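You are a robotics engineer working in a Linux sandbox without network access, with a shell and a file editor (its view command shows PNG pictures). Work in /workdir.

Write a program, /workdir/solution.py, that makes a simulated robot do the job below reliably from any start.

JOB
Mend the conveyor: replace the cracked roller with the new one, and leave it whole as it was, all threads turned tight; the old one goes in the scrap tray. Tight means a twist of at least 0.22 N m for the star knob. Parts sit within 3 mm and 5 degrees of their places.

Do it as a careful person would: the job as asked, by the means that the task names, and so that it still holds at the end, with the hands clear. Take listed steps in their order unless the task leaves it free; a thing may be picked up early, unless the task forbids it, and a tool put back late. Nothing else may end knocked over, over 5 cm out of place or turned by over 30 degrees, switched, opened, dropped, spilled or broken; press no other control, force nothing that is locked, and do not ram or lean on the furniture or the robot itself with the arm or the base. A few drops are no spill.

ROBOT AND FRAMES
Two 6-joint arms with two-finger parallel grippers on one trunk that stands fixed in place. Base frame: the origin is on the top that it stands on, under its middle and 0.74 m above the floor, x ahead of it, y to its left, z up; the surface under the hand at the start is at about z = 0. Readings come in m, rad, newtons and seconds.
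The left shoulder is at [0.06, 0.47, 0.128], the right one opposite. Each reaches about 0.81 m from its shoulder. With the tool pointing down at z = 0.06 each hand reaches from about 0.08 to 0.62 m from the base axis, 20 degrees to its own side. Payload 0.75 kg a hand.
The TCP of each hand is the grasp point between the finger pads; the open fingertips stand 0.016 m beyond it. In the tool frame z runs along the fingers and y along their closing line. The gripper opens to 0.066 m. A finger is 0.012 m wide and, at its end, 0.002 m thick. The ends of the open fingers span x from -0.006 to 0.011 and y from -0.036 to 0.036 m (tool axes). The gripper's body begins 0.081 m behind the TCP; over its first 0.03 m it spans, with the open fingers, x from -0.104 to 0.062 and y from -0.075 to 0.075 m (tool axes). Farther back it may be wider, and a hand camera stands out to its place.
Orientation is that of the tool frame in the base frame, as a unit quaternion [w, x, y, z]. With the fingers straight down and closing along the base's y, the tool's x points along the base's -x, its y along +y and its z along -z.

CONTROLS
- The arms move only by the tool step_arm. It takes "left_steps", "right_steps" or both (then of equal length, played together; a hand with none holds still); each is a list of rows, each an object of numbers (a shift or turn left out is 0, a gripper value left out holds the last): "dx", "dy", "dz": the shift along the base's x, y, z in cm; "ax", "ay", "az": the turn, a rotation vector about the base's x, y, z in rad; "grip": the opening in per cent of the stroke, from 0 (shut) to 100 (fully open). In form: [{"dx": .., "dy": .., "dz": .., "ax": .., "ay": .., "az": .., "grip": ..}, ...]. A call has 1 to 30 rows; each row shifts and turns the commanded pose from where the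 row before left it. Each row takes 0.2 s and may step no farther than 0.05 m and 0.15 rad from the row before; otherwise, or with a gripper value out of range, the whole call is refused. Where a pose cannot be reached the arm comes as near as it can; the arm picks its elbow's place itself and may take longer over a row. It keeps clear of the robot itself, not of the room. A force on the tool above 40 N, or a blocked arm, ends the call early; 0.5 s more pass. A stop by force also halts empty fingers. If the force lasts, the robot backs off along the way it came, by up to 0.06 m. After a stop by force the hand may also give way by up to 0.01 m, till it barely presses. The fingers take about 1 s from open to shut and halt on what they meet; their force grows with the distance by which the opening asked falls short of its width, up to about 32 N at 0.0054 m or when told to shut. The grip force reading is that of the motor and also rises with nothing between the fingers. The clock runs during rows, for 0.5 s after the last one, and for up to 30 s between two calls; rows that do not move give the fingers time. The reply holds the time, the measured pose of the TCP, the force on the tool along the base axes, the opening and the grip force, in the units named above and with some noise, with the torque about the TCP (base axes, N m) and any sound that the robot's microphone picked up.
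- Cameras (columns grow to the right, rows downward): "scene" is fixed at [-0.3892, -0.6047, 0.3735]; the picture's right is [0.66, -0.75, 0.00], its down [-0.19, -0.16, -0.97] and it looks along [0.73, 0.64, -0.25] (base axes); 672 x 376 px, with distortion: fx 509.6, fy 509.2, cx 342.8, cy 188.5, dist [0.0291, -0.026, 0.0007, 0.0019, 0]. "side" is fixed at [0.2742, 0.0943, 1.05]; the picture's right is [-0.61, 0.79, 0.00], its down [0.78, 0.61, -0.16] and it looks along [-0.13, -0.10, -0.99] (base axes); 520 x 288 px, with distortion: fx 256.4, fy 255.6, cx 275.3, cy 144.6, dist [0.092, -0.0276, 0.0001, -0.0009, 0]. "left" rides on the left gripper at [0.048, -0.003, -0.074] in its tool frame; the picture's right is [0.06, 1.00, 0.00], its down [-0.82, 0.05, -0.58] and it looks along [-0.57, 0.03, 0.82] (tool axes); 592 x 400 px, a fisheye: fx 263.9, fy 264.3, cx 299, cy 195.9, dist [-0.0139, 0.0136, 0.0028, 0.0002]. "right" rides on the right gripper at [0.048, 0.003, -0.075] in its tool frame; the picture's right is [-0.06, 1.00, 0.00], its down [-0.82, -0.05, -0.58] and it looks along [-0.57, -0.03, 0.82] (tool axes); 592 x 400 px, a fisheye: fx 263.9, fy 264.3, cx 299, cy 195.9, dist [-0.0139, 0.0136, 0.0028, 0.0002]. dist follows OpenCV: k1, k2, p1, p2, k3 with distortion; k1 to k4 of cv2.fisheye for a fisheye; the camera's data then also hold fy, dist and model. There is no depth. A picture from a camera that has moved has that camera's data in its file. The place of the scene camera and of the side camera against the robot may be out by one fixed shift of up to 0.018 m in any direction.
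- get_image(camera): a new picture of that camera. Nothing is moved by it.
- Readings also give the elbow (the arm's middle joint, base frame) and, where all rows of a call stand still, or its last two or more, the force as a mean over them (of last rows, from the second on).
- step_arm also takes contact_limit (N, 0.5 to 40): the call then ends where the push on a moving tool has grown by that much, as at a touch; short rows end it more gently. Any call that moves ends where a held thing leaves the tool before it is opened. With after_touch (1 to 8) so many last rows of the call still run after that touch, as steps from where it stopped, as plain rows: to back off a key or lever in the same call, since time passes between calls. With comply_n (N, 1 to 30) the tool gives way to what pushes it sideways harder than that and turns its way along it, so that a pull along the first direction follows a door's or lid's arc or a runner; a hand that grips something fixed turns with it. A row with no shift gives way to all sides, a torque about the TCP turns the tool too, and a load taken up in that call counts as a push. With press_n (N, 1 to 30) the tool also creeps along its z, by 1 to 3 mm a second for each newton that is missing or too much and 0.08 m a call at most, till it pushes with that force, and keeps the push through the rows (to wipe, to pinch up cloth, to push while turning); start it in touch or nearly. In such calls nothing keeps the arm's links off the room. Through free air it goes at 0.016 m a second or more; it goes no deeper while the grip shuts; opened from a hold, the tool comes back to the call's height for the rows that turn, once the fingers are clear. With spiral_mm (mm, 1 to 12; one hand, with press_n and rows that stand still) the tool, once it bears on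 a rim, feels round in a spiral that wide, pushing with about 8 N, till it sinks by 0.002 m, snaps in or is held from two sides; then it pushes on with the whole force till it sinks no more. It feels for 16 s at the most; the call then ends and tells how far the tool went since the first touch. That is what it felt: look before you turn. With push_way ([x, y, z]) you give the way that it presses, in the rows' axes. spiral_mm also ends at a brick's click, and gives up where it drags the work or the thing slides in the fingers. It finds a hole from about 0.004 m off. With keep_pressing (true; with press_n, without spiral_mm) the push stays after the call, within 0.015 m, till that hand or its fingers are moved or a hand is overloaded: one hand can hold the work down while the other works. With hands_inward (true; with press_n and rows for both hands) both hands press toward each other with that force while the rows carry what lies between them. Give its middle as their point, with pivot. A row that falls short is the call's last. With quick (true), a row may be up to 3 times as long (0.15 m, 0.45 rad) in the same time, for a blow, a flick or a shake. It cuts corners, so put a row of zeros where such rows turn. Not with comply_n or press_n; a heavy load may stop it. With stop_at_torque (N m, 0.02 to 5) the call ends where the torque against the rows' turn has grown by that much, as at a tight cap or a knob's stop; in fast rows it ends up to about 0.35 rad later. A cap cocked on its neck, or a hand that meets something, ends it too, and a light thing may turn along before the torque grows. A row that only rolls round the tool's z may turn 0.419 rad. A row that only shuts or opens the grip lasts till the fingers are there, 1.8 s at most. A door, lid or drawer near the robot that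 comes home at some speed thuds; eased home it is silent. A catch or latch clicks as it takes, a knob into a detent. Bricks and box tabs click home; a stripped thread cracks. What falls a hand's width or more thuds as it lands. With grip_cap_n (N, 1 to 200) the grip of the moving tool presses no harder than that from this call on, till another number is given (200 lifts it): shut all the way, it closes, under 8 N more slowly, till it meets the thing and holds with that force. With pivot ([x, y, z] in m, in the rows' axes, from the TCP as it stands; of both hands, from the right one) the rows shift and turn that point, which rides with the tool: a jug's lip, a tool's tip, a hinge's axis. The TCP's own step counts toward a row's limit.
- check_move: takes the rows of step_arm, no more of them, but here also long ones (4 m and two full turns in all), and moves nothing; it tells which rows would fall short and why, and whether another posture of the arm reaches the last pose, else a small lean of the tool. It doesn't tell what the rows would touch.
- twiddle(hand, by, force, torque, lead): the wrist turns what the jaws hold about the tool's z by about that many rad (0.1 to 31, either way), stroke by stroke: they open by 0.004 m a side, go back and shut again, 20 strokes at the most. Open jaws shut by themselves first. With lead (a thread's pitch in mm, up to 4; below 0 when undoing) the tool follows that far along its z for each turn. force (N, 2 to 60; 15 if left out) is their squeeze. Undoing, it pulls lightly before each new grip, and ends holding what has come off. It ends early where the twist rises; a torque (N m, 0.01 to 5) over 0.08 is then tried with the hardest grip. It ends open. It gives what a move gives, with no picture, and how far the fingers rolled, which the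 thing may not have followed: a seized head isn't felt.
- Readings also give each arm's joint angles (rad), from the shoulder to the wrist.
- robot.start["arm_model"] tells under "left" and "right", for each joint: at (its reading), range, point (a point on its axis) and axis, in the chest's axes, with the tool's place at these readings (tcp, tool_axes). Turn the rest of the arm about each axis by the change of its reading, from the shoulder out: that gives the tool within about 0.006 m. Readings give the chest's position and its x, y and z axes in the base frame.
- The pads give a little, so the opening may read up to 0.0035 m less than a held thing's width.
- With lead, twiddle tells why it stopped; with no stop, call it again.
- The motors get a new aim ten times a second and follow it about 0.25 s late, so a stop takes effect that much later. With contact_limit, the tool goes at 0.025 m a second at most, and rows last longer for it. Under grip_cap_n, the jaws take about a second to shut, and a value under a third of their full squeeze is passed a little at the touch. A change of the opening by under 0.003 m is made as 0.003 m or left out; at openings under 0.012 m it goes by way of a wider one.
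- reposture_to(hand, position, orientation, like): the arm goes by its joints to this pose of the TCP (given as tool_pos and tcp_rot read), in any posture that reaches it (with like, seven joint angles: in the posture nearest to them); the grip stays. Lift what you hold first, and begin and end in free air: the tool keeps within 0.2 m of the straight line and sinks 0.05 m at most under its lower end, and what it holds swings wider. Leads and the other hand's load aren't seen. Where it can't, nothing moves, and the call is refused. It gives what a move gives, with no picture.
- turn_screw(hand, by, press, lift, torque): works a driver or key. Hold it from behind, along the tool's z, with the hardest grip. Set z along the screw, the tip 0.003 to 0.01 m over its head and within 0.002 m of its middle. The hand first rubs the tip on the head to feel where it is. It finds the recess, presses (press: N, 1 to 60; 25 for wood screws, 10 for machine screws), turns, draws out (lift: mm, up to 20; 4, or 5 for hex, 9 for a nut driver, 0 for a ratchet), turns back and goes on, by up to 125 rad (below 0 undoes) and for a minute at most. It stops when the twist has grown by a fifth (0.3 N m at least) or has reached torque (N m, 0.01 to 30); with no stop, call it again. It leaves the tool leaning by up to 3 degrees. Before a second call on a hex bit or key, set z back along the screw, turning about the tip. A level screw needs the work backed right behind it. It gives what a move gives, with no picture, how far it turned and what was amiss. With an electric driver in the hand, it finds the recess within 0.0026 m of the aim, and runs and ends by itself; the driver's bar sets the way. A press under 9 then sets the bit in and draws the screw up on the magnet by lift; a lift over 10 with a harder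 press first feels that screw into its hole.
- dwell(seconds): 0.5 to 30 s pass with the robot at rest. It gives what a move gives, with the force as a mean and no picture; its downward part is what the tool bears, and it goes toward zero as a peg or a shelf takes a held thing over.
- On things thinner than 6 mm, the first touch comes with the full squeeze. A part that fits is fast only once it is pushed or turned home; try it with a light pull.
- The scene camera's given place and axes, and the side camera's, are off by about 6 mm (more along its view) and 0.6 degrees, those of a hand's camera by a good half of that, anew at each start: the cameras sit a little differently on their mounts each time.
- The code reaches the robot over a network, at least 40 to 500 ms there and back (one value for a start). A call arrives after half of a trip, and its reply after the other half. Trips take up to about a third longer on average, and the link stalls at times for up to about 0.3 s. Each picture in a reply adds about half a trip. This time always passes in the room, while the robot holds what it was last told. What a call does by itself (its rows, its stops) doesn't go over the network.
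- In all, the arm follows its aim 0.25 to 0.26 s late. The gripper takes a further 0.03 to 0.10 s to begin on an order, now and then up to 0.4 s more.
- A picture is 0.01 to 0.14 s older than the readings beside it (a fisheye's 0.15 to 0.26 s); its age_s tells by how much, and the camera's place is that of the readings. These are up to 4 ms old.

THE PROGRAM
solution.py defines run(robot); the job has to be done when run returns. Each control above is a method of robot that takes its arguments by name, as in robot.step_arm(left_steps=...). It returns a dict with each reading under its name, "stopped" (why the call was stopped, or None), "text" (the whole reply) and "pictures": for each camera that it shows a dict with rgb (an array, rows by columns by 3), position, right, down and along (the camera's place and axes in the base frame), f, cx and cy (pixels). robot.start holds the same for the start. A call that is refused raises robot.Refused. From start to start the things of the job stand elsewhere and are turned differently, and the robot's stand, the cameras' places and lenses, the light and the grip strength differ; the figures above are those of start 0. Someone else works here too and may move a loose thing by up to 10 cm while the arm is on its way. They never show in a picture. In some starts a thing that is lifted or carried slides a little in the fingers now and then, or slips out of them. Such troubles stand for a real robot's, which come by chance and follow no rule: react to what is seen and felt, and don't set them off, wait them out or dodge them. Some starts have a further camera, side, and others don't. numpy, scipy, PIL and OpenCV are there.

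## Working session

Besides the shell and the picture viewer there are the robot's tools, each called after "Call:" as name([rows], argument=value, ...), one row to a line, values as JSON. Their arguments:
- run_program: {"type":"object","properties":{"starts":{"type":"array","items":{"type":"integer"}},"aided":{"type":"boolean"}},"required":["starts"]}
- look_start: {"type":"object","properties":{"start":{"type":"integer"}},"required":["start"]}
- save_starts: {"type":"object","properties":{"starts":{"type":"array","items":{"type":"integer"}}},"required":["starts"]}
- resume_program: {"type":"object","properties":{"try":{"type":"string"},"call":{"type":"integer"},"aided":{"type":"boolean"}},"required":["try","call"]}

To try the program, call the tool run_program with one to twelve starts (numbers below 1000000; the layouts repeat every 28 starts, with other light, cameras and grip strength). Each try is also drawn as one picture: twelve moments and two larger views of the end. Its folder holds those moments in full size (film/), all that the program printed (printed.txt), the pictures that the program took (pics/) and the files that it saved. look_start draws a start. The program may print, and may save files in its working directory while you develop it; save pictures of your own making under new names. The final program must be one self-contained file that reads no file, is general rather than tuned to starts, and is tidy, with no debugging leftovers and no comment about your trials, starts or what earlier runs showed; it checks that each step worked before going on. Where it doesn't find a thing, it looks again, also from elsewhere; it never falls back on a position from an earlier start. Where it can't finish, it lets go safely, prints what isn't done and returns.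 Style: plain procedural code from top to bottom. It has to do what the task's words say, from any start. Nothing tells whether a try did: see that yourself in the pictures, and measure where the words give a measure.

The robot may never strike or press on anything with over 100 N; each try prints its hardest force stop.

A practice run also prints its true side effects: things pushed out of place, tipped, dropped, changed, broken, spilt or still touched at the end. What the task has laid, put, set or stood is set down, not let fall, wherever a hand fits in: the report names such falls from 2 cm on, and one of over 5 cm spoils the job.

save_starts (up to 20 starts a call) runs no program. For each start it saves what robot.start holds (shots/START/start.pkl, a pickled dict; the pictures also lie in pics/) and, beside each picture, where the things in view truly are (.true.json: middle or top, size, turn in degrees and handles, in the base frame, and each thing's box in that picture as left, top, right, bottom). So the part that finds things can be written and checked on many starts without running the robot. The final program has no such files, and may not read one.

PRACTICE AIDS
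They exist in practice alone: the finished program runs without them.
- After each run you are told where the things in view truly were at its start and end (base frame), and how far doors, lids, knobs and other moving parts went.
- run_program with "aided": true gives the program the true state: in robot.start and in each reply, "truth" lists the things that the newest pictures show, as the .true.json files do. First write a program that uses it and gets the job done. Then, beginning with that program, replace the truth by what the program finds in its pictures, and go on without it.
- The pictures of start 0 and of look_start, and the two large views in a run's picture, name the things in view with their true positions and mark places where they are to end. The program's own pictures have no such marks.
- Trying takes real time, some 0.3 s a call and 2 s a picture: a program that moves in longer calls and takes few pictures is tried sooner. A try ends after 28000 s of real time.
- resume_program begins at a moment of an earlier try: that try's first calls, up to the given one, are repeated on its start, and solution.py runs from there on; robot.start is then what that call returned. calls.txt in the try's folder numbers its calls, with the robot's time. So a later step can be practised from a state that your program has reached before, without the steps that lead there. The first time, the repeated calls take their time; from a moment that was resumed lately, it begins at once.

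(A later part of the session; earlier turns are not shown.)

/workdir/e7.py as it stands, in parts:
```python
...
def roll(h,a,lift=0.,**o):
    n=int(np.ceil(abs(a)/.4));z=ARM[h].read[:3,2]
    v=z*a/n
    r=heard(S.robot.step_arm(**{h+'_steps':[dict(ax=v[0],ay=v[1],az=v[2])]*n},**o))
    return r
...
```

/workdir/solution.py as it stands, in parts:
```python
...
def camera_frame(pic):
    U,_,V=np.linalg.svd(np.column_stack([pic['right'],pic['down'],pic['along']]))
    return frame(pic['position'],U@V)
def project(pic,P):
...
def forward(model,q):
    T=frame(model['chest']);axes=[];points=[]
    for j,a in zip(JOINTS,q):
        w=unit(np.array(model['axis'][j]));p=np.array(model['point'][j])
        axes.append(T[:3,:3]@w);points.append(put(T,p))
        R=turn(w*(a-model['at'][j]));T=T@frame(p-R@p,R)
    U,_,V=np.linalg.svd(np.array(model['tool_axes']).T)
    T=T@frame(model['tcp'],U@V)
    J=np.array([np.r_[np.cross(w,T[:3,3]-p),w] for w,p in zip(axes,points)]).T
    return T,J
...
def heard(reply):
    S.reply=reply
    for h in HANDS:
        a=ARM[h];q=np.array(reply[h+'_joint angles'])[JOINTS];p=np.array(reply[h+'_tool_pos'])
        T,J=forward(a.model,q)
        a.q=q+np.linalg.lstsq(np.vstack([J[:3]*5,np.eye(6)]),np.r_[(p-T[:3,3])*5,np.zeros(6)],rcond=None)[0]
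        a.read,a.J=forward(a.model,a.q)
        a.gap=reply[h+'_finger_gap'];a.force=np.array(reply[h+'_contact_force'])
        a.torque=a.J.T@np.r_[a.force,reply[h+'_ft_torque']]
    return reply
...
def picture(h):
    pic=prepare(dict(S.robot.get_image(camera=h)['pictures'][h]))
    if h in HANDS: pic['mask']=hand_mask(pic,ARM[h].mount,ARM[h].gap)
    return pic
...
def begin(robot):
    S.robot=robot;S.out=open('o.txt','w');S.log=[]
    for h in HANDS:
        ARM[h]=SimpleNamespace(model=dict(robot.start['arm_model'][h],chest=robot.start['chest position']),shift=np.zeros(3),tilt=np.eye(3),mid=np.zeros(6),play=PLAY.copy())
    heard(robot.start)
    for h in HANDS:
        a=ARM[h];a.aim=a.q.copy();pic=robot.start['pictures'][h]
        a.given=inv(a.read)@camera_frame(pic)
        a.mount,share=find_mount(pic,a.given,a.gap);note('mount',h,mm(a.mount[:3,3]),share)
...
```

View /workdir/v/a.png

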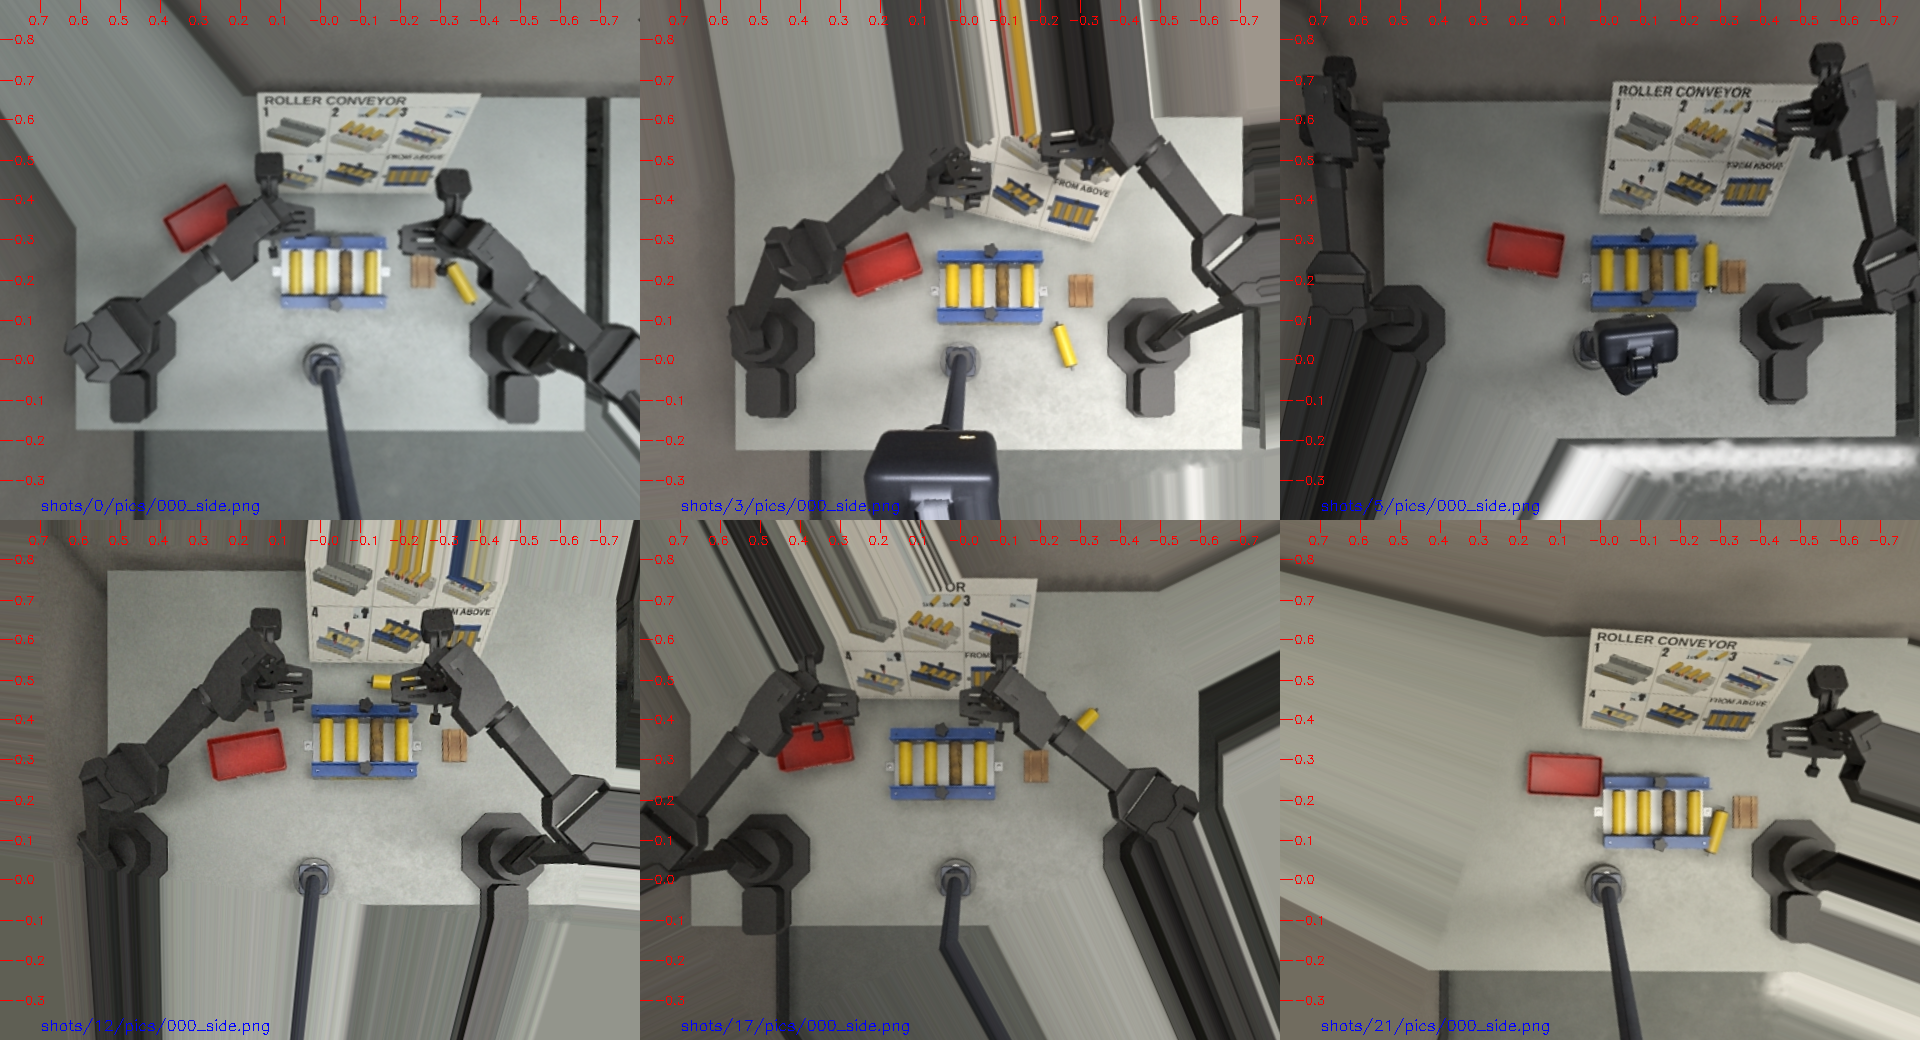

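```bash
mkdir -p /workdir/src && cd /workdir/src && cat > p1.py <<'EOF'
"""Mend the conveyor: knobs and guides off, the rollers swapped, guides and knobs on again.

Things are modelled as boxes and rods. They are found by their colour in the hand cameras and then
measured by fitting the model's outline. Fitting the conveyor also tells where the hand truly is.
Lengths are in m, angles in rad; poses are 4 x 4 matrices.
"""
from types import SimpleNamespace

import cv2
import numpy as np
from scipy.spatial.transform import Rotation

cv2.setNumThreads(1)


# ---------------------------------------------------------------- poses and solids

def turn(v):
    return cv2.Rodrigues(np.array(v, float))[0]


def turn_of(R):
    return Rotation.from_matrix(R).as_rotvec()


def frame(p=(0, 0, 0), R=np.eye(3)):
    T = np.eye(4)
    T[:3, :3], T[:3, 3] = R, p
    return T


def level(p, yaw=0.):
    return frame(p, turn([0, 0, yaw]))


def down(p, yaw=0.):
    """A tool pose with the fingers straight down."""
    return level(p, yaw) @ np.diag([-1., 1, -1, 1])


def raised(T, dz):
    return frame([0, 0, dz]) @ T


def turned(v, pivot):
    R = turn(v)
    return frame(pivot - R @ pivot, R)


def inv(T):
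    return frame(-T[:3, :3].T @ T[:3, 3], T[:3, :3].T)


def put(T, P):
    return np.asarray(P) @ T[:3, :3].T + T[:3, 3]


def apart(A, B):
    """The shift and the turn that lead from pose A to pose B."""
    return np.r_[B[:3, 3] - A[:3, 3], turn_of(B[:3, :3] @ A[:3, :3].T)]


def between(A, B, share):
    d = apart(A, B) * share
    return frame(A[:3, 3] + d[:3], turn(d[3:]) @ A[:3, :3])


def heading(T):
    return np.arctan2(T[1, 0], T[0, 0])


def length(v):
    return np.linalg.norm(v, axis=-1)


def unit(v):
    return v / np.maximum(length(v), 1e-12)[..., None]


def ramp(x, zero, one):
    return np.clip((x - zero) / (one - zero), 0, 1)


NONE, GREY, BLUE, WARM, RED, DARK, YELLOW, BROWN = range(8)


def box(low, high, colour=GREY):
    low, high = np.array(low, float), np.array(high, float)
    return 'box', frame((low + high) / 2), abs(high - low) / 2, colour


def rod(a, b, radius, colour=GREY):
    a, b = np.array(a, float), np.array(b, float)
    R = Rotation.align_vectors([unit(b - a)], [[0, 0, 1]])[0].as_matrix()
    return 'rod', frame((a + b) / 2, R), np.array([radius, radius, length(b - a) / 2]), colour


def moved(T, solids):
    return [(kind, T @ F, half, colour) for kind, F, half, colour in solids]


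def clearance(P, solids):
    """The distance of each point from the nearest solid, below zero inside one."""
    nearest = np.ones(P.shape[:-1])
    for kind, F, half, _ in solids:
        p = abs(put(inv(F), P))
        if kind == 'box':
            d = p - half
        else:
            d = np.stack([length(p[..., :2]), p[..., 2]], -1) - half[1:]
        nearest = np.minimum(nearest, length(np.maximum(d, 0)) + np.minimum(d.max(-1), 0))
    return nearest


def cast(solids, rays):
    """The depth and the colour that each ray from the origin meets first."""
    depth, met = np.full(len(rays), np.inf), np.full(len(rays), NONE)
    for kind, F, half, colour in solids:
        o, d = inv(F)[:3, 3], rays @ F[:3, :3]
        d = np.where(abs(d) < 1e-9, 1e-9, d)
        a, b = (-half - o) / d, (half - o) / d
        near, far = np.minimum(a, b), np.maximum(a, b)
        if kind == 'box':
            enter, leave = near.max(1), far.min(1)
        else:
            a, b = d[:, 0] ** 2 + d[:, 1] ** 2, d[:, :2] @ o[:2]
            square = b * b - a * (o[:2] @ o[:2] - half[0] ** 2)
            root = np.sqrt(np.maximum(square, 0))
            enter = np.where(square > 0, np.maximum((-b - root) / a, near[:, 2]), np.inf)
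            leave = np.minimum((-b + root) / a, far[:, 2])
        hit = (enter < leave) & (enter > 0) & (enter < depth)
        depth[hit], met[hit] = enter[hit], colour
    return depth, met


def outline(solids, pitch):
    """Points, directions and colours along the solids' edges, as seen from the origin."""
    points, ways, shades = [], [], []
    for kind, F, half, colour in solids:
        p, t, lines = [], [], []
        if kind == 'box':
            lines = [(np.roll([0, a, b], axis) * half, axis) for axis in range(3) for a in (-1, 1) for b in (-1, 1)]
        else:
            o = inv(F)[:3, 3]
            if length(o[:2]) > 1.02 * half[0]:
                sides = np.arctan2(o[1], o[0]) + np.array([-1, 1]) * np.arccos(half[0] / length(o[:2]))
                lines = [(np.array([np.cos(a), np.sin(a), 0]) * half, 2) for a in sides]
            a = np.linspace(0, 2 * np.pi, max(8, int(2 * np.pi * half[0] / pitch)), endpoint=False)
            for end in (-1, 1):
                p.append(np.column_stack([np.cos(a), np.sin(a), end + 0 * a]) * half)
                t.append(np.column_stack([-np.sin(a), np.cos(a), 0 * a]))
        for middle, axis in lines:
            n, way = max(1, int(2 * half[axis] / pitch)), np.eye(3)[axis]
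            p.append(middle + ((np.arange(n)[:, None] + .5) / n * 2 - 1) * half[axis] * way)
            t.append(np.tile(way, (n, 1)))
        points.append(put(F, np.vstack(p)))
        ways.append(np.vstack(t) @ F[:3, :3].T)
        shades.append(np.full(len(points[-1]), colour))
    return np.vstack(points), np.vstack(ways), np.concatenate(shades)


# ---------------------------------------------------------------- the parts

# The conveyor's frame: origin on the table under its middle, the rollers along x.
WALL_TOP, FLANGE_TOP, AXLE_HEIGHT, STUD_TOP = .050, .054, .046, .066
STUD_X, UPRIGHT_X = .072, .057
SLOTS = (-.09, -.03, .03, .09)
ROLLER_RADIUS, KNOB_HEIGHT = .016, .042
THREAD_PITCH, KNOB_TWIST = .001, .34

FRAME = [box([s * .055, -.125, 0], [s * .085, .125, WALL_TOP]) for s in (-1, 1)] \
    + [box([-.055, -.155, 0], [.055, .155, .004])]
# A guide: origin under the middle of its upright, x along it, the flange towards -y.
GUIDE = [box([-.125, -.028, 0], [.125, .002, .004], BLUE), box([-.125, -.002, 0], [.125, .002, .026], BLUE)]
# A roller: origin in its middle, x along it.
ROLLER = [rod([-.0502, 0, 0], [.0502, 0, 0], .0159, WARM), rod([-.064, 0, 0], [.064, 0, 0], .004)]
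# A knob: origin under its hub.
KNOB = [rod([0, 0, 0], [0, 0, .030], .010, DARK), rod([0, 0, .030], [0, 0, KNOB_HEIGHT], .0122, DARK)] \
    + [moved(level([0, 0, 0], a), [rod([.0114, 0, .030], [.0114, 0, KNOB_HEIGHT], .0048, DARK)])[0]
       for a in np.arange(5) * 2 * np.pi / 5]
TRAY = [box([-.09, -.05, 0], [.09, .05, .035], RED)]
TRAY_FLOOR = .004


def guide_seat(side):
    return level([side * UPRIGHT_X, 0, WALL_TOP], side * np.pi / 2)


def knob_seat(side):
    return level([side * STUD_X, 0, FLANGE_TOP])


def roller_seat(y):
    return level([0, y, AXLE_HEIGHT])


WHOLE = FRAME + [s for side in (-1, 1) for s in moved(guide_seat(side), GUIDE) + moved(knob_seat(side), KNOB)] \
    + [s for y in SLOTS for s in moved(roller_seat(y), ROLLER)]

EOF
cat > p2.py <<'EOF'

# ---------------------------------------------------------------- pictures

# The outline of a finger's face that the hand camera sees, in the tool frame, with the jaws shut.
FINGER = np.array([[16.87, 18.63, -23.06], [8.88, .58, 17.48], [-.67, -.08, 15.73], [-27.17, 7.29, -56.73]]) / 1000
CELL = .004
GRID = np.stack(np.meshgrid(np.arange(-.28, .72, CELL), np.arange(-.72, .72, CELL), indexing='ij'), -1)


def camera_frame(pic):
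    U, _, V = np.linalg.svd(np.column_stack([pic['right'], pic['down'], pic['along']]))
    return frame(pic['position'], U @ V)


def project(pic, P):
    """Points in a hand camera's frame to pixels."""
    k, r = pic['dist'], np.maximum(length(P[..., :2]), 1e-9)
    a = np.arctan2(r, P[..., 2])
    bent = a * (1 + k[0] * a ** 2 + k[1] * a ** 4 + k[2] * a ** 6 + k[3] * a ** 8)
    return P[..., :2] * (bent / r)[..., None] * [pic['f'], pic['fy']] + [pic['cx'], pic['cy']]


def rays(pic, uv):
    scale = np.array([pic['f'], pic['fy']])
    guess = (uv - [pic['cx'], pic['cy']]) / scale
    for _ in range(4):
        a = np.maximum(length(guess), 1e-9)[..., None]
        ray = np.concatenate([guess * np.sin(a) / a, np.cos(a)], -1)
        guess = guess + (uv - project(pic, ray)) / scale
    return ray


def sample(image, uv, border=cv2.BORDER_REPLICATE):
    at = uv.astype(np.float32).reshape(len(uv), -1, 2)
    return cv2.remap(image, at, None, cv2.INTER_LINEAR, borderMode=border).reshape(uv.shape[:-1] + image.shape[2:])


def in_sight(pic, uv):
    return sample(pic['sight'], uv, cv2.BORDER_CONSTANT) == 255


def across(pic, P, ways):
    """Where edge points fall in the picture, and the edges' normals there."""
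    uv = project(pic, P)
    t = unit(project(pic, P + 1e-4 * ways) - uv)
    return uv, np.column_stack([-t[:, 1], t[:, 0]])


def prepare(pic, mount, gap):
    """Adds a white-balanced image, its brightness, and the part that the fingers leave in sight."""
    rgb = pic['rgb'].astype(np.float32)
    some = rgb[::3, ::3].reshape(-1, 3)
    grey = some[(some.max(1) > 60) & (some.max(1) < 250) & (some.min(1) > .72 * some.max(1))]
    gain = 1 / np.median(grey / grey.mean(1, keepdims=True), 0) if len(grey) > 50 else np.ones(3)
    height, width = rgb.shape[:2]
    sight = np.zeros((height, width), np.uint8)
    cv2.circle(sight, (round(pic['cx']), round(pic['cy'])), width // 2 - 6, 255, -1)
    jaw = np.vstack([[.035, .15, -.04], [.03, .045, -.037], [.026, .012, -.04], FINGER,
                     [-.03, .008, -.08], [-.03, .1, -.12]])
    finger = np.vstack([FINGER[0] + .45 * (FINGER[0] - FINGER[1]), FINGER[1:]])
    for side in (-1, 1):
        for corners, closing in ((jaw, [[width / 2 + side * width, 2 * height]]), (finger, np.zeros((0, 2)))):
            P = (corners + [0, gap / 2, 0]) * [1, side, 1]
            uv = project(pic, put(inv(mount), np.vstack([np.linspace(a, b, 8) for a, b in zip(P, P[1:])])))
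            cv2.fillPoly(sight, [np.round(np.vstack([uv, closing])).astype(np.int32)], 0)
    sight[-30:] = 0
    return dict(pic, image=cv2.GaussianBlur(rgb * gain.astype(np.float32), (0, 0), .5),
                bright=float(np.percentile(rgb.max(2), 80)), sight=cv2.erode(sight, np.ones((7, 7), np.uint8)))


def colours(pic, rgb):
    """How far each pixel has each colour, from 0 to 1."""
    r, g, b = rgb[..., 0], rgb[..., 1], rgb[..., 2]
    has = np.zeros(rgb.shape[:-1] + (8,), np.float32)
    rich, hue = (r - b) / (r + b + 30), (r - g) / np.maximum(r - b, 1)
    has[..., BLUE] = ramp(-rich, .04, .2)
    has[..., WARM] = ramp(rich, .08, .4) * ramp(hue, .85, .7)
    has[..., RED] = ramp(rich, .1, .25) * ramp(hue, .7, .85)
    has[..., YELLOW] = ramp(rich, .1, .25) * ramp(hue, .38, .28)
    has[..., BROWN] = ramp(rich, .1, .2) * ramp(hue, .28, .38) * ramp(hue, .85, .7)
    has[..., DARK] = ramp(np.log((rgb.max(-1) + 5) / pic['bright']), 0, -2) * ramp(abs(rich), .3, .12)
    return has


def find_mount(pic, given, gap):
    """Where the camera truly sits in the tool frame, from the fingers' outline in its picture."""
    P, ways = [], []
    for side in (-1, 1):
        corners = (FINGER + [0, gap / 2, 0]) * [1, side, 1]
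        for a, b, shares in zip(corners, corners[1:], ((.15, .93, 12), (.3, .7, 3), (.05, .85, 14))):
            P.append(a + np.linspace(*shares)[:, None] * (b - a))
            ways.append(np.tile(-side * unit(b - a), (shares[2], 1)))
    P, ways, x = np.vstack(P), np.vstack(ways), np.zeros(6)
    grey = pic['rgb'].max(2).astype(np.float32)
    bright = np.percentile(grey, 75)

    def mount(x):
        return frame(given[:3, 3] + .004 * x[:3], turn(.005 * x[3:]) @ given[:3, :3])

    def misses(x):
        return ((project(pic, put(inv(mount(x)), P)) - seen) * normal).sum(1)

    for reach in (30, 20, 10, 5, 3):
        T = inv(mount(x))
        uv, normal = across(pic, put(T, P), ways @ T[:3, :3].T)
        steps = np.arange(-reach - 4, reach + 4.01, .5)
        profile = sample(grey, uv[:, None] + steps[:, None] * normal[:, None])
        outer, inner = profile[:, :-8], profile[:, 8:]
        drop = np.log((outer + 15) / (inner + 15)) * ramp(inner / bright, .8, .5) * ramp(outer / bright, .4, .7)
        window = np.clip(drop.argmax(1)[:, None] + np.arange(-2, 11), 0, len(steps) - 1)
        slope = np.maximum(-np.diff(np.take_along_axis(profile, window, 1)), 0) ** 2
        seen = uv + ((slope * (steps[window][:, :-1] + .25)).sum(1) / (slope.sum(1) + 1e-9))[:, None] * normal
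        for _ in range(5):
            x = descend(misses, x, 4 * (drop.max(1) > .2) / (1 + (6 * misses(x) / reach) ** 2))
    return mount(x), np.mean(abs(misses(x)) < .7)


def descend(misses, x, weights):
    """One least-squares step, with x held lightly to zero."""
    r = misses(x)
    J = np.column_stack([(misses(x + e) - r) / 1e-3 for e in np.eye(len(x)) * 1e-3])
    return x - np.linalg.solve(J.T @ (J * weights[:, None]) + np.eye(len(x)), J.T @ (weights * r) + x)


def visible_edges(pic, solids, others, shades, pitch):
    """The points of the solids' outline at which one of these colours ends, with inward normals."""
    P, ways, inside = outline([s for s in solids if s[3] in shades], pitch)
    uv, normal = across(pic, P, ways)
    keep = in_sight(pic, uv) & in_sight(pic, uv + 3 * normal) & in_sight(pic, uv - 3 * normal)
    keep &= cast(solids + others, unit(P))[0] > length(P) - .0008
    P, uv, normal, inside = P[keep], uv[keep], normal[keep], inside[keep]
    met = np.array([cast(solids + others, rays(pic, uv + s * normal))[1] for s in (-3, -.3, .3, 3)])
    backwards = met[2] != inside
    normal[backwards], met[:, backwards] = -normal[backwards], met[::-1, backwards]
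    keep = (met[2:] == inside).all(0) & (met[:2] != inside).all(0)
    return P[keep], uv[keep], normal[keep], inside[keep], met[1, keep]


def seek(pic, uv, normal, inside, outside, reach):
    """Finds the change of colour along each normal; gives its place and how plain it is."""
    steps = np.arange(-reach - 3, reach + 3.01, .5)
    at = uv[:, None] + steps[:, None] * normal[:, None]
    along = np.column_stack([-normal[:, 1], normal[:, 0]])[:, None]
    rgb = sum(sample(pic['image'], at + s * along) for s in (-1, 0, 1)) / 3
    has, each, n = colours(pic, rgb), np.arange(len(uv)), len(steps) - 12
    lead = has[each, :, inside] - has[each, :, outside]
    rise = sum(lead[:, 6 + a:6 + a + n] - lead[:, 6 - a:6 - a + n] for a in (1, 2, 4, 6)) / 4
    rise *= ramp(has[each, :, inside][:, 11:11 + n], .1, .45) * in_sight(pic, at[:, 6:-6])
    best = (rise * (1 - .25 * (steps[6:-6] / reach) ** 2)).argmax(1)
    window = best[:, None] + np.arange(13)
    piece = rgb[each[:, None], window]
    change = piece[:, -2:].mean(1) - piece[:, :2].mean(1)
    slope = np.maximum((np.diff(piece, axis=1) * change[:, None]).sum(2), 0) ** 2
    offset = (slope * (steps[window][:, :-1] + .25)).sum(1) / (slope.sum(1) + 1e-9)
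    return uv + offset[:, None] * normal, ramp(rise[each, best], .1, .3)


def fit(pic, T, solids, others, spread, pivot=None, reaches=(12, 6, 3, 2), shades=None):
    """Fits a model's outline to the picture. T, the others and the pivot are in the camera's frame.

    spread says how far T may be off along and about its own axes. Gives the pose, the number of
    outline points that were met, and their share of those in sight.
    """
    pivot = T[:3, 3] if pivot is None else pivot
    axes = np.kron(np.eye(2), T[:3, :3]) * spread
    shades = shades or [solids[0][3]]
    pitch = np.clip(length(T[:3, 3]) / 60, .001, .003) if DARK in shades else .003

    def change(x):
        d = axes @ x
        return frame(d[:3]) @ turned(d[3:], pivot)

    def misses(x):
        return ((project(pic, put(change(x), P)) - seen) * normal).sum(1)

    x = np.zeros(6)
    for reach in reaches:
        P, uv, normal, inside, outside = visible_edges(pic, moved(change(x) @ T, solids), others, shades, pitch)
        if len(P) < 8:
            return T, 0, 0.
        P = put(inv(change(x)), P)
        seen, plain = seek(pic, uv, normal, inside, outside, reach)
        for scale in np.array([.5, .35, .25, .2, .2]) * reach:
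            x = descend(misses, x, plain / (1 + (misses(x) / scale) ** 2) ** 2 / max(1., scale) ** 2 / 2)
    met = (plain > .3) & (abs(misses(x)) < 1.2)
    pic['debug'] = dict(uv=project(pic, put(change(x), P)), seen=seen, met=met, r=misses(x), P=put(inv(T), P))  # DEV
    return change(x) @ T, int(met.sum()), met.mean()


def table_view(pic, height, hidden_by=()):
    """The colours on a level plane, cell by cell of GRID, and which cells are in sight."""
    P = put(inv(pic['frame']), np.dstack([GRID, np.full(GRID.shape[:2], height)]))
    uv = project(pic, P)
    seen = in_sight(pic, uv) & (P[..., 2] > 0) & (length(P) < 2.2 * (pic['frame'][2, 3] - height))
    seen[seen] = cast(moved(inv(pic['frame']), hidden_by), unit(P[seen]))[1] == NONE
    return colours(pic, sample(pic['image'], uv)) * seen[..., None], seen


def match(view, solids, shades, yaws):
    """How well the solids, seen from above, match the view with their origin at each cell.

    shades maps the solids' colours to the colours to look for. Gives the best score and its yaw.
    """
    n = int(max(length(F[:2, 3]) + length(half) for _, F, half, _ in solids) / CELL) + 5
    cells = np.mgrid[-n:n + 1, -n:n + 1].reshape(2, -1).T * CELL
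    met = cast(moved(frame([0, 0, -9]), solids), unit(np.c_[cells, np.full(len(cells), -9.)]))[1]
    scores = np.zeros((len(yaws),) + view.shape[:2], np.float32)
    for own, sought in shades.items():
        body = (met == own).reshape(2 * n + 1, -1).astype(np.float32)
        rim = cv2.dilate(body, np.ones((9, 9))) - cv2.dilate(body, np.ones((3, 3)))
        stencil, plane = (body / body.sum() - rim / rim.sum()) / len(shades), view[..., sought].copy()
        for score, yaw in zip(scores, yaws):
            spin = cv2.getRotationMatrix2D((n, n), np.degrees(yaw), 1)
            score += cv2.filter2D(plane, -1, cv2.warpAffine(stencil, spin, body.shape), borderType=cv2.BORDER_CONSTANT)
    return scores.max(0), np.array(yaws)[scores.argmax(0)]

EOF
cat > p3.py <<'EOF'

# ---------------------------------------------------------------- the arms

HANDS = {'left': 1, 'right': -1}
JOINTS = [0, 1, 3, 4, 5, 6]
# How far friction holds each joint back from its aim.
PLAY = np.array([2.5, 13., 7.5, 4., 4., 2.]) / 1000
OPEN, WRIST_BACK, STRETCH, ROLL_RANGE = .066, .2, .598, 2.98

job = SimpleNamespace()


class Trouble(Exception):
    """A step could not be done."""


def forward(arm, q):
    """The tool's pose, as it is read, and the Jacobian at these joint angles."""
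    model, T, axes, points = arm.model, frame(arm.chest), [], []
    for j, angle in zip(JOINTS, q):
        axis, point = unit(np.array(model['axis'][j])), np.array(model['point'][j])
        axes.append(T[:3, :3] @ axis)
        points.append(put(T, point))
        T = T @ turned(axis * (angle - model['at'][j]), point)
    T = T @ arm.tool
    return T, np.hstack([np.cross(axes, T[:3, 3] - np.array(points)), axes]).T


def take_readings(reply):
    for arm in job.arms.values():
        q = np.array(reply[arm.name + '_joint angles'])[JOINTS]
        T, J = forward(arm, q)
        miss = np.array(reply[arm.name + '_tool_pos']) - T[:3, 3]
        arm.q = q + np.linalg.lstsq(np.vstack([5 * J[:3], np.eye(6)]), np.r_[5 * miss, np.zeros(6)], rcond=None)[0]
        arm.read = forward(arm, arm.q)[0]
        arm.gap = reply[arm.name + '_finger_gap']
        arm.force = np.array(reply[arm.name + '_contact_force'])
        arm.twist = -np.array(reply[arm.name + '_ft_torque']) @ arm.read[:3, 2]
    job.reply = reply  # DEV


def pose(arm):
    """Where the tool truly is: the reading with the error that the camera last showed."""
    return frame(arm.read[:3, 3] + arm.shift, arm.tilt @ arm.read[:3, :3])


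def as_read(arm, T):
    return frame(T[:3, 3] - arm.shift, arm.tilt.T @ T[:3, :3])


def stretch(arm, T):
    return length(put(as_read(arm, T), [0, 0, -WRIST_BACK]) - arm.shoulder)


def within_reach(arm, T):
    """The pose, leant towards the shoulder as far as is needed to reach it."""
    for _ in range(90):
        if stretch(arm, T) < STRETCH:
            break
        T = turned(.008 * unit(np.cross(T[:3, 2], T[:3, 3] - arm.shoulder)), T[:3, 3]) @ T
    return T


def joints_for(arm, T):
    want, q = as_read(arm, within_reach(arm, T)), arm.q
    d = apart(arm.read, want)
    n = 1 + int(max(length(d[:3]) / .03, length(d[3:]) / .2))
    for share in np.minimum(np.arange(1, n + 4) / n, 1):
        F, J = forward(arm, q)
        q = q + np.linalg.solve(J.T @ J + 1e-6 * np.eye(6), J.T @ apart(F, between(arm.read, want, share)))
    q[5] = np.clip((q[5] + np.pi) % (2 * np.pi) - np.pi, -ROLL_RANGE - .05, ROLL_RANGE + .05)
    return q


def play(arm, rows, **options):
    """Plays the rows; gives the reason if they were stopped."""
    for first in range(0, len(rows), 30):
        reply = job.robot.step_arm(**{arm.name + '_steps': rows[first:first + 30]}, **options)
        take_readings(reply)
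        if reply['stopped']:
            note('STOP', reply['stopped'])  # DEV
            arm.aim = arm.q
            return reply['stopped']
    return None


def row(d):
    return dict(zip(('dx', 'dy', 'dz', 'ax', 'ay', 'az'), map(float, np.r_[100 * d[:3], d[3:]])))


def grip_row(gap):
    return {'grip': float(np.clip(gap / OPEN * 100, 0, 100))}


def roll_rows(arm, angle, step=.41):
    """Rows that roll the tool about its z; above zero is clockwise from above."""
    T, J = forward(arm, arm.aim)
    n = 1 + int(abs(angle) / step)
    arm.aim = arm.aim + np.eye(6)[5] * angle * np.sign(J[3:, 5] @ T[:3, 2])
    return [row(np.r_[0, 0, 0, T[:3, 2] * angle / n])] * n


def aim_at(arm, aim, step=.035, **options):
    """Takes the commanded pose along a straight line to that of these joint angles."""
    A, B = forward(arm, arm.aim)[0], forward(arm, aim)[0]
    swing = max(abs(aim - arm.aim).max(), length(apart(A, B)[3:]))
    n = 1 + int(max(length(B[:3, 3] - A[:3, 3]) / step, swing / min(.13, 6 * step)))
    while True:
        way = [frame(A[:3, 3] + s * (B[:3, 3] - A[:3, 3]), forward(arm, arm.aim + s * (aim - arm.aim))[0][:3, :3])
               for s in np.linspace(0, 1, n + 1)]
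        steps = [apart(a, b) for a, b in zip(way, way[1:])]
        if max(length(d[3:]) for d in steps) < .145:
            break
        n += 1
    arm.aim = aim
    return play(arm, [row(d) for d in steps] + [row(np.zeros(6))], **options)


def move(arm, T, touching=False, **options):
    """Goes to a pose, leading each joint by its friction. Moves in free air teach the sag and the friction."""
    q, before = joints_for(arm, T), arm.q
    way = q - before
    if abs(way).max() > .2:
        way = q - joints_for(arm, between(pose(arm), T, .8))
        way[5] = q[5] - before[5]
    sense = np.sign(way) * (abs(way) > .0007 * np.array([1, 1, 1, 2, 2, 2]))
    stopped = aim_at(arm, q + arm.sag + sense * arm.play, **options)
    if not stopped and not touching:
        miss, far = np.clip(q - arm.q, -.03, .03), abs(q - before) > .03
        arm.sag = arm.sag + np.where(far, .5, .4) * miss * abs(sense)
        arm.play = np.clip(arm.play + np.where(far, 0, .25) * miss * sense, .4 * PLAY, 1.7 * PLAY)
    return stopped


def settle(arm, T, within=.001, tries=5):
    """Moves until the tool is that near the pose."""
    T = within_reach(arm, T)
    for _ in range(tries):
        d = apart(pose(arm), T)
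        if (length(d[:3]) < within and length(d[3:]) < 8 * within) or move(arm, T, step=.015):
            break
    note('  settle', mm(apart(pose(arm), T)[:3]), deg(apart(pose(arm), T)[3:]), _)  # DEV


def relax(arm):
    """Puts the aim where the arm is, so that it neither presses nor creeps."""
    aim_at(arm, arm.q + arm.sag)


def jaws(arm, gap):
    play(arm, [grip_row(gap)])


def picture(arm):
    pic = prepare(job.robot.get_image(camera=arm.name)['pictures'][arm.name], arm.mount, arm.gap)
    pic['frame'] = pose(arm) @ arm.mount
    keep(arm, pic)  # DEV
    return pic


def set_up(robot):
    job.robot, job.arms, start = robot, {}, robot.start
    for name, side in HANDS.items():
        model, chest = start['arm_model'][name], np.array(start['chest position'])
        U, _, V = np.linalg.svd(np.array(model['tool_axes']).T)
        job.arms[name] = SimpleNamespace(
            name=name, side=side, model=model, chest=chest, tool=frame(model['tcp'], U @ V),
            shoulder=chest + model['point'][1], shift=np.zeros(3), tilt=np.eye(3), sag=np.zeros(6), play=PLAY)
    take_readings(start)
    for arm in job.arms.values():
        arm.aim, pic = arm.q, start['pictures'][arm.name]
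        arm.given = inv(arm.read) @ camera_frame(pic)
        arm.mount, arm.mount_share = find_mount(pic, arm.given, arm.gap)
        note('mount', arm.name, mm(arm.mount[:3, 3]), arm.mount_share)  # DEV

EOF
cat > devlib.py <<'EOF'

# ---- development only
import pickle as _pk, glob as _glob, os as _os, time as _time
from PIL import Image as _Im
RESUME=None
_out=[]
def note(*a):
    if not _out: _out.append(open('o.txt','w'))
    print(len(getattr(job.robot,'calls',[])),round(job.reply['time'],1),*a,file=_out[0],flush=True)
def mm(v): return np.round(np.array(v)*1000,1).tolist()
def deg(v): return np.round(np.degrees(v),1).tolist()
_kept=[]
def keep(arm,pic):
    _kept.append(dict(call=len(job.robot.calls),file=job.robot.calls[-1][3][arm.name],hand=arm.name,frame=pic['frame'],mount=arm.mount,gap=arm.gap,read=arm.read,q=arm.q))
    pic['kept']=_kept[-1]
class _Rec:
    def __init__(s,robot):
        s.robot=robot;s.Refused=robot.Refused;s.calls=[];s.old=[];s.start=robot.start;s.t0=_time.time();s.truth=[]
        if RESUME:
            d=_pk.load(open(f'/workdir/runs/{RESUME[0]}/rec.pkl','rb'));s.start=d['start'];s.old=d['calls'][:RESUME[1]]
    def __getattr__(s,name):
        def call(**kw):
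            k=len(s.calls)
            if k<len(s.old):
                n,okw,r,files=s.old[k];assert n==name,(k,n,name)
                s.calls.append((n,okw,r,files))
                if isinstance(r,str): raise s.Refused(r)
                r=dict(r);r['pictures']={c:dict(p,rgb=np.array(_Im.open(files[c]).convert('RGB'))) for c,p in r.get('pictures',{}).items()}
                s.truth=r.get('truth',s.truth)
                return r
            try: r=getattr(s.robot,name)(**kw)
            except s.Refused as e:
                s.calls.append((name,kw,str(e),{}));raise
            files={c:_os.path.abspath(max(_glob.glob(f'pics/*_{c}.png'),key=lambda f:int(f[5:].split('_')[0]))) for c in r.get('pictures',{})}
            s.calls.append((name,kw,dict(r,pictures={c:{a:b for a,b in p.items() if a!='rgb'} for c,p in r.get('pictures',{}).items()}),files))
            s.truth=r.get('truth',s.truth)
            if 'sound' in r.get('text','') or 'heard' in r.get('text',''): note('SOUND',[l for l in r['text'].split('\n') if 'sound' in l or 'heard' in l])
            return r
        return call
_run=run
def run(robot):
    r=_Rec(robot)
    try: _run(r)
    finally:
        _pk.dump(dict(start=r.start,calls=r.calls,kept=_kept),open('rec.pkl','wb'))
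        print('real',round(_time.time()-r.t0),'cpu',round(_time.process_time()),'pics',sum(len(c[3]) for c in r.calls))
EOF
cat > x1.py <<'EOF'
def survey_pose(arm, pitch):
    T = turned([0, -pitch, 0], np.zeros(3)) @ down([0, 0, 0])
    return frame(np.array([.17, .2 * arm.side, .38]) - T[:3, :3] @ arm.mount[:3, 3]) @ T
def run(robot):
    set_up(robot)
    L,R=job.arms['left'],job.arms['right']
    move(L,down([.28,.42,.25]))
    for arm in (R,L):
        for pitch in (0,.42,-.55):
            move(arm,survey_pose(arm,pitch));note(arm.name,pitch,mm(apart(pose(arm),survey_pose(arm,pitch))[:3]),arm.q.round(2));picture(arm)
        move(arm,down([.28,.42*arm.side,.25]))
    if abs(robot.start['left_tool_pos'][1]-.1212)<.0005 and abs(robot.start['right_tool_pos'][1]+.1755)<.0005:
        move(R,down([.25,-.08,.2],np.pi/2));jaws(R,.04)
        T=turned([-1.25,0,0],np.zeros(3))@down([0,0,0],-np.pi/2)
        move(L,frame([.25,.12,.26])@T);picture(L)
        move(R,down([.25,-.08,.15],np.pi/2));picture(L)
        move(R,down([.25,-.08,.15],0));picture(L)
        move(R,down([.25,-.08,.2],0));picture(L)
EOF
cat > ../build.sh <<'EOF'
#!/bin/bash
# build.sh last.py [try call]
cd /workdir/src
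cat p1.py p2.py p3.py $1 devlib.py > ../solution.py
if [ -n "$2" ]; then sed -i "s/^RESUME=None/RESUME=('$2',$3)/" ../solution.py; fi
python3 -m py_compile ../solution.py
EOF
chmod +x ../build.sh; ../build.sh x1.py
```

```text
(no output)
```

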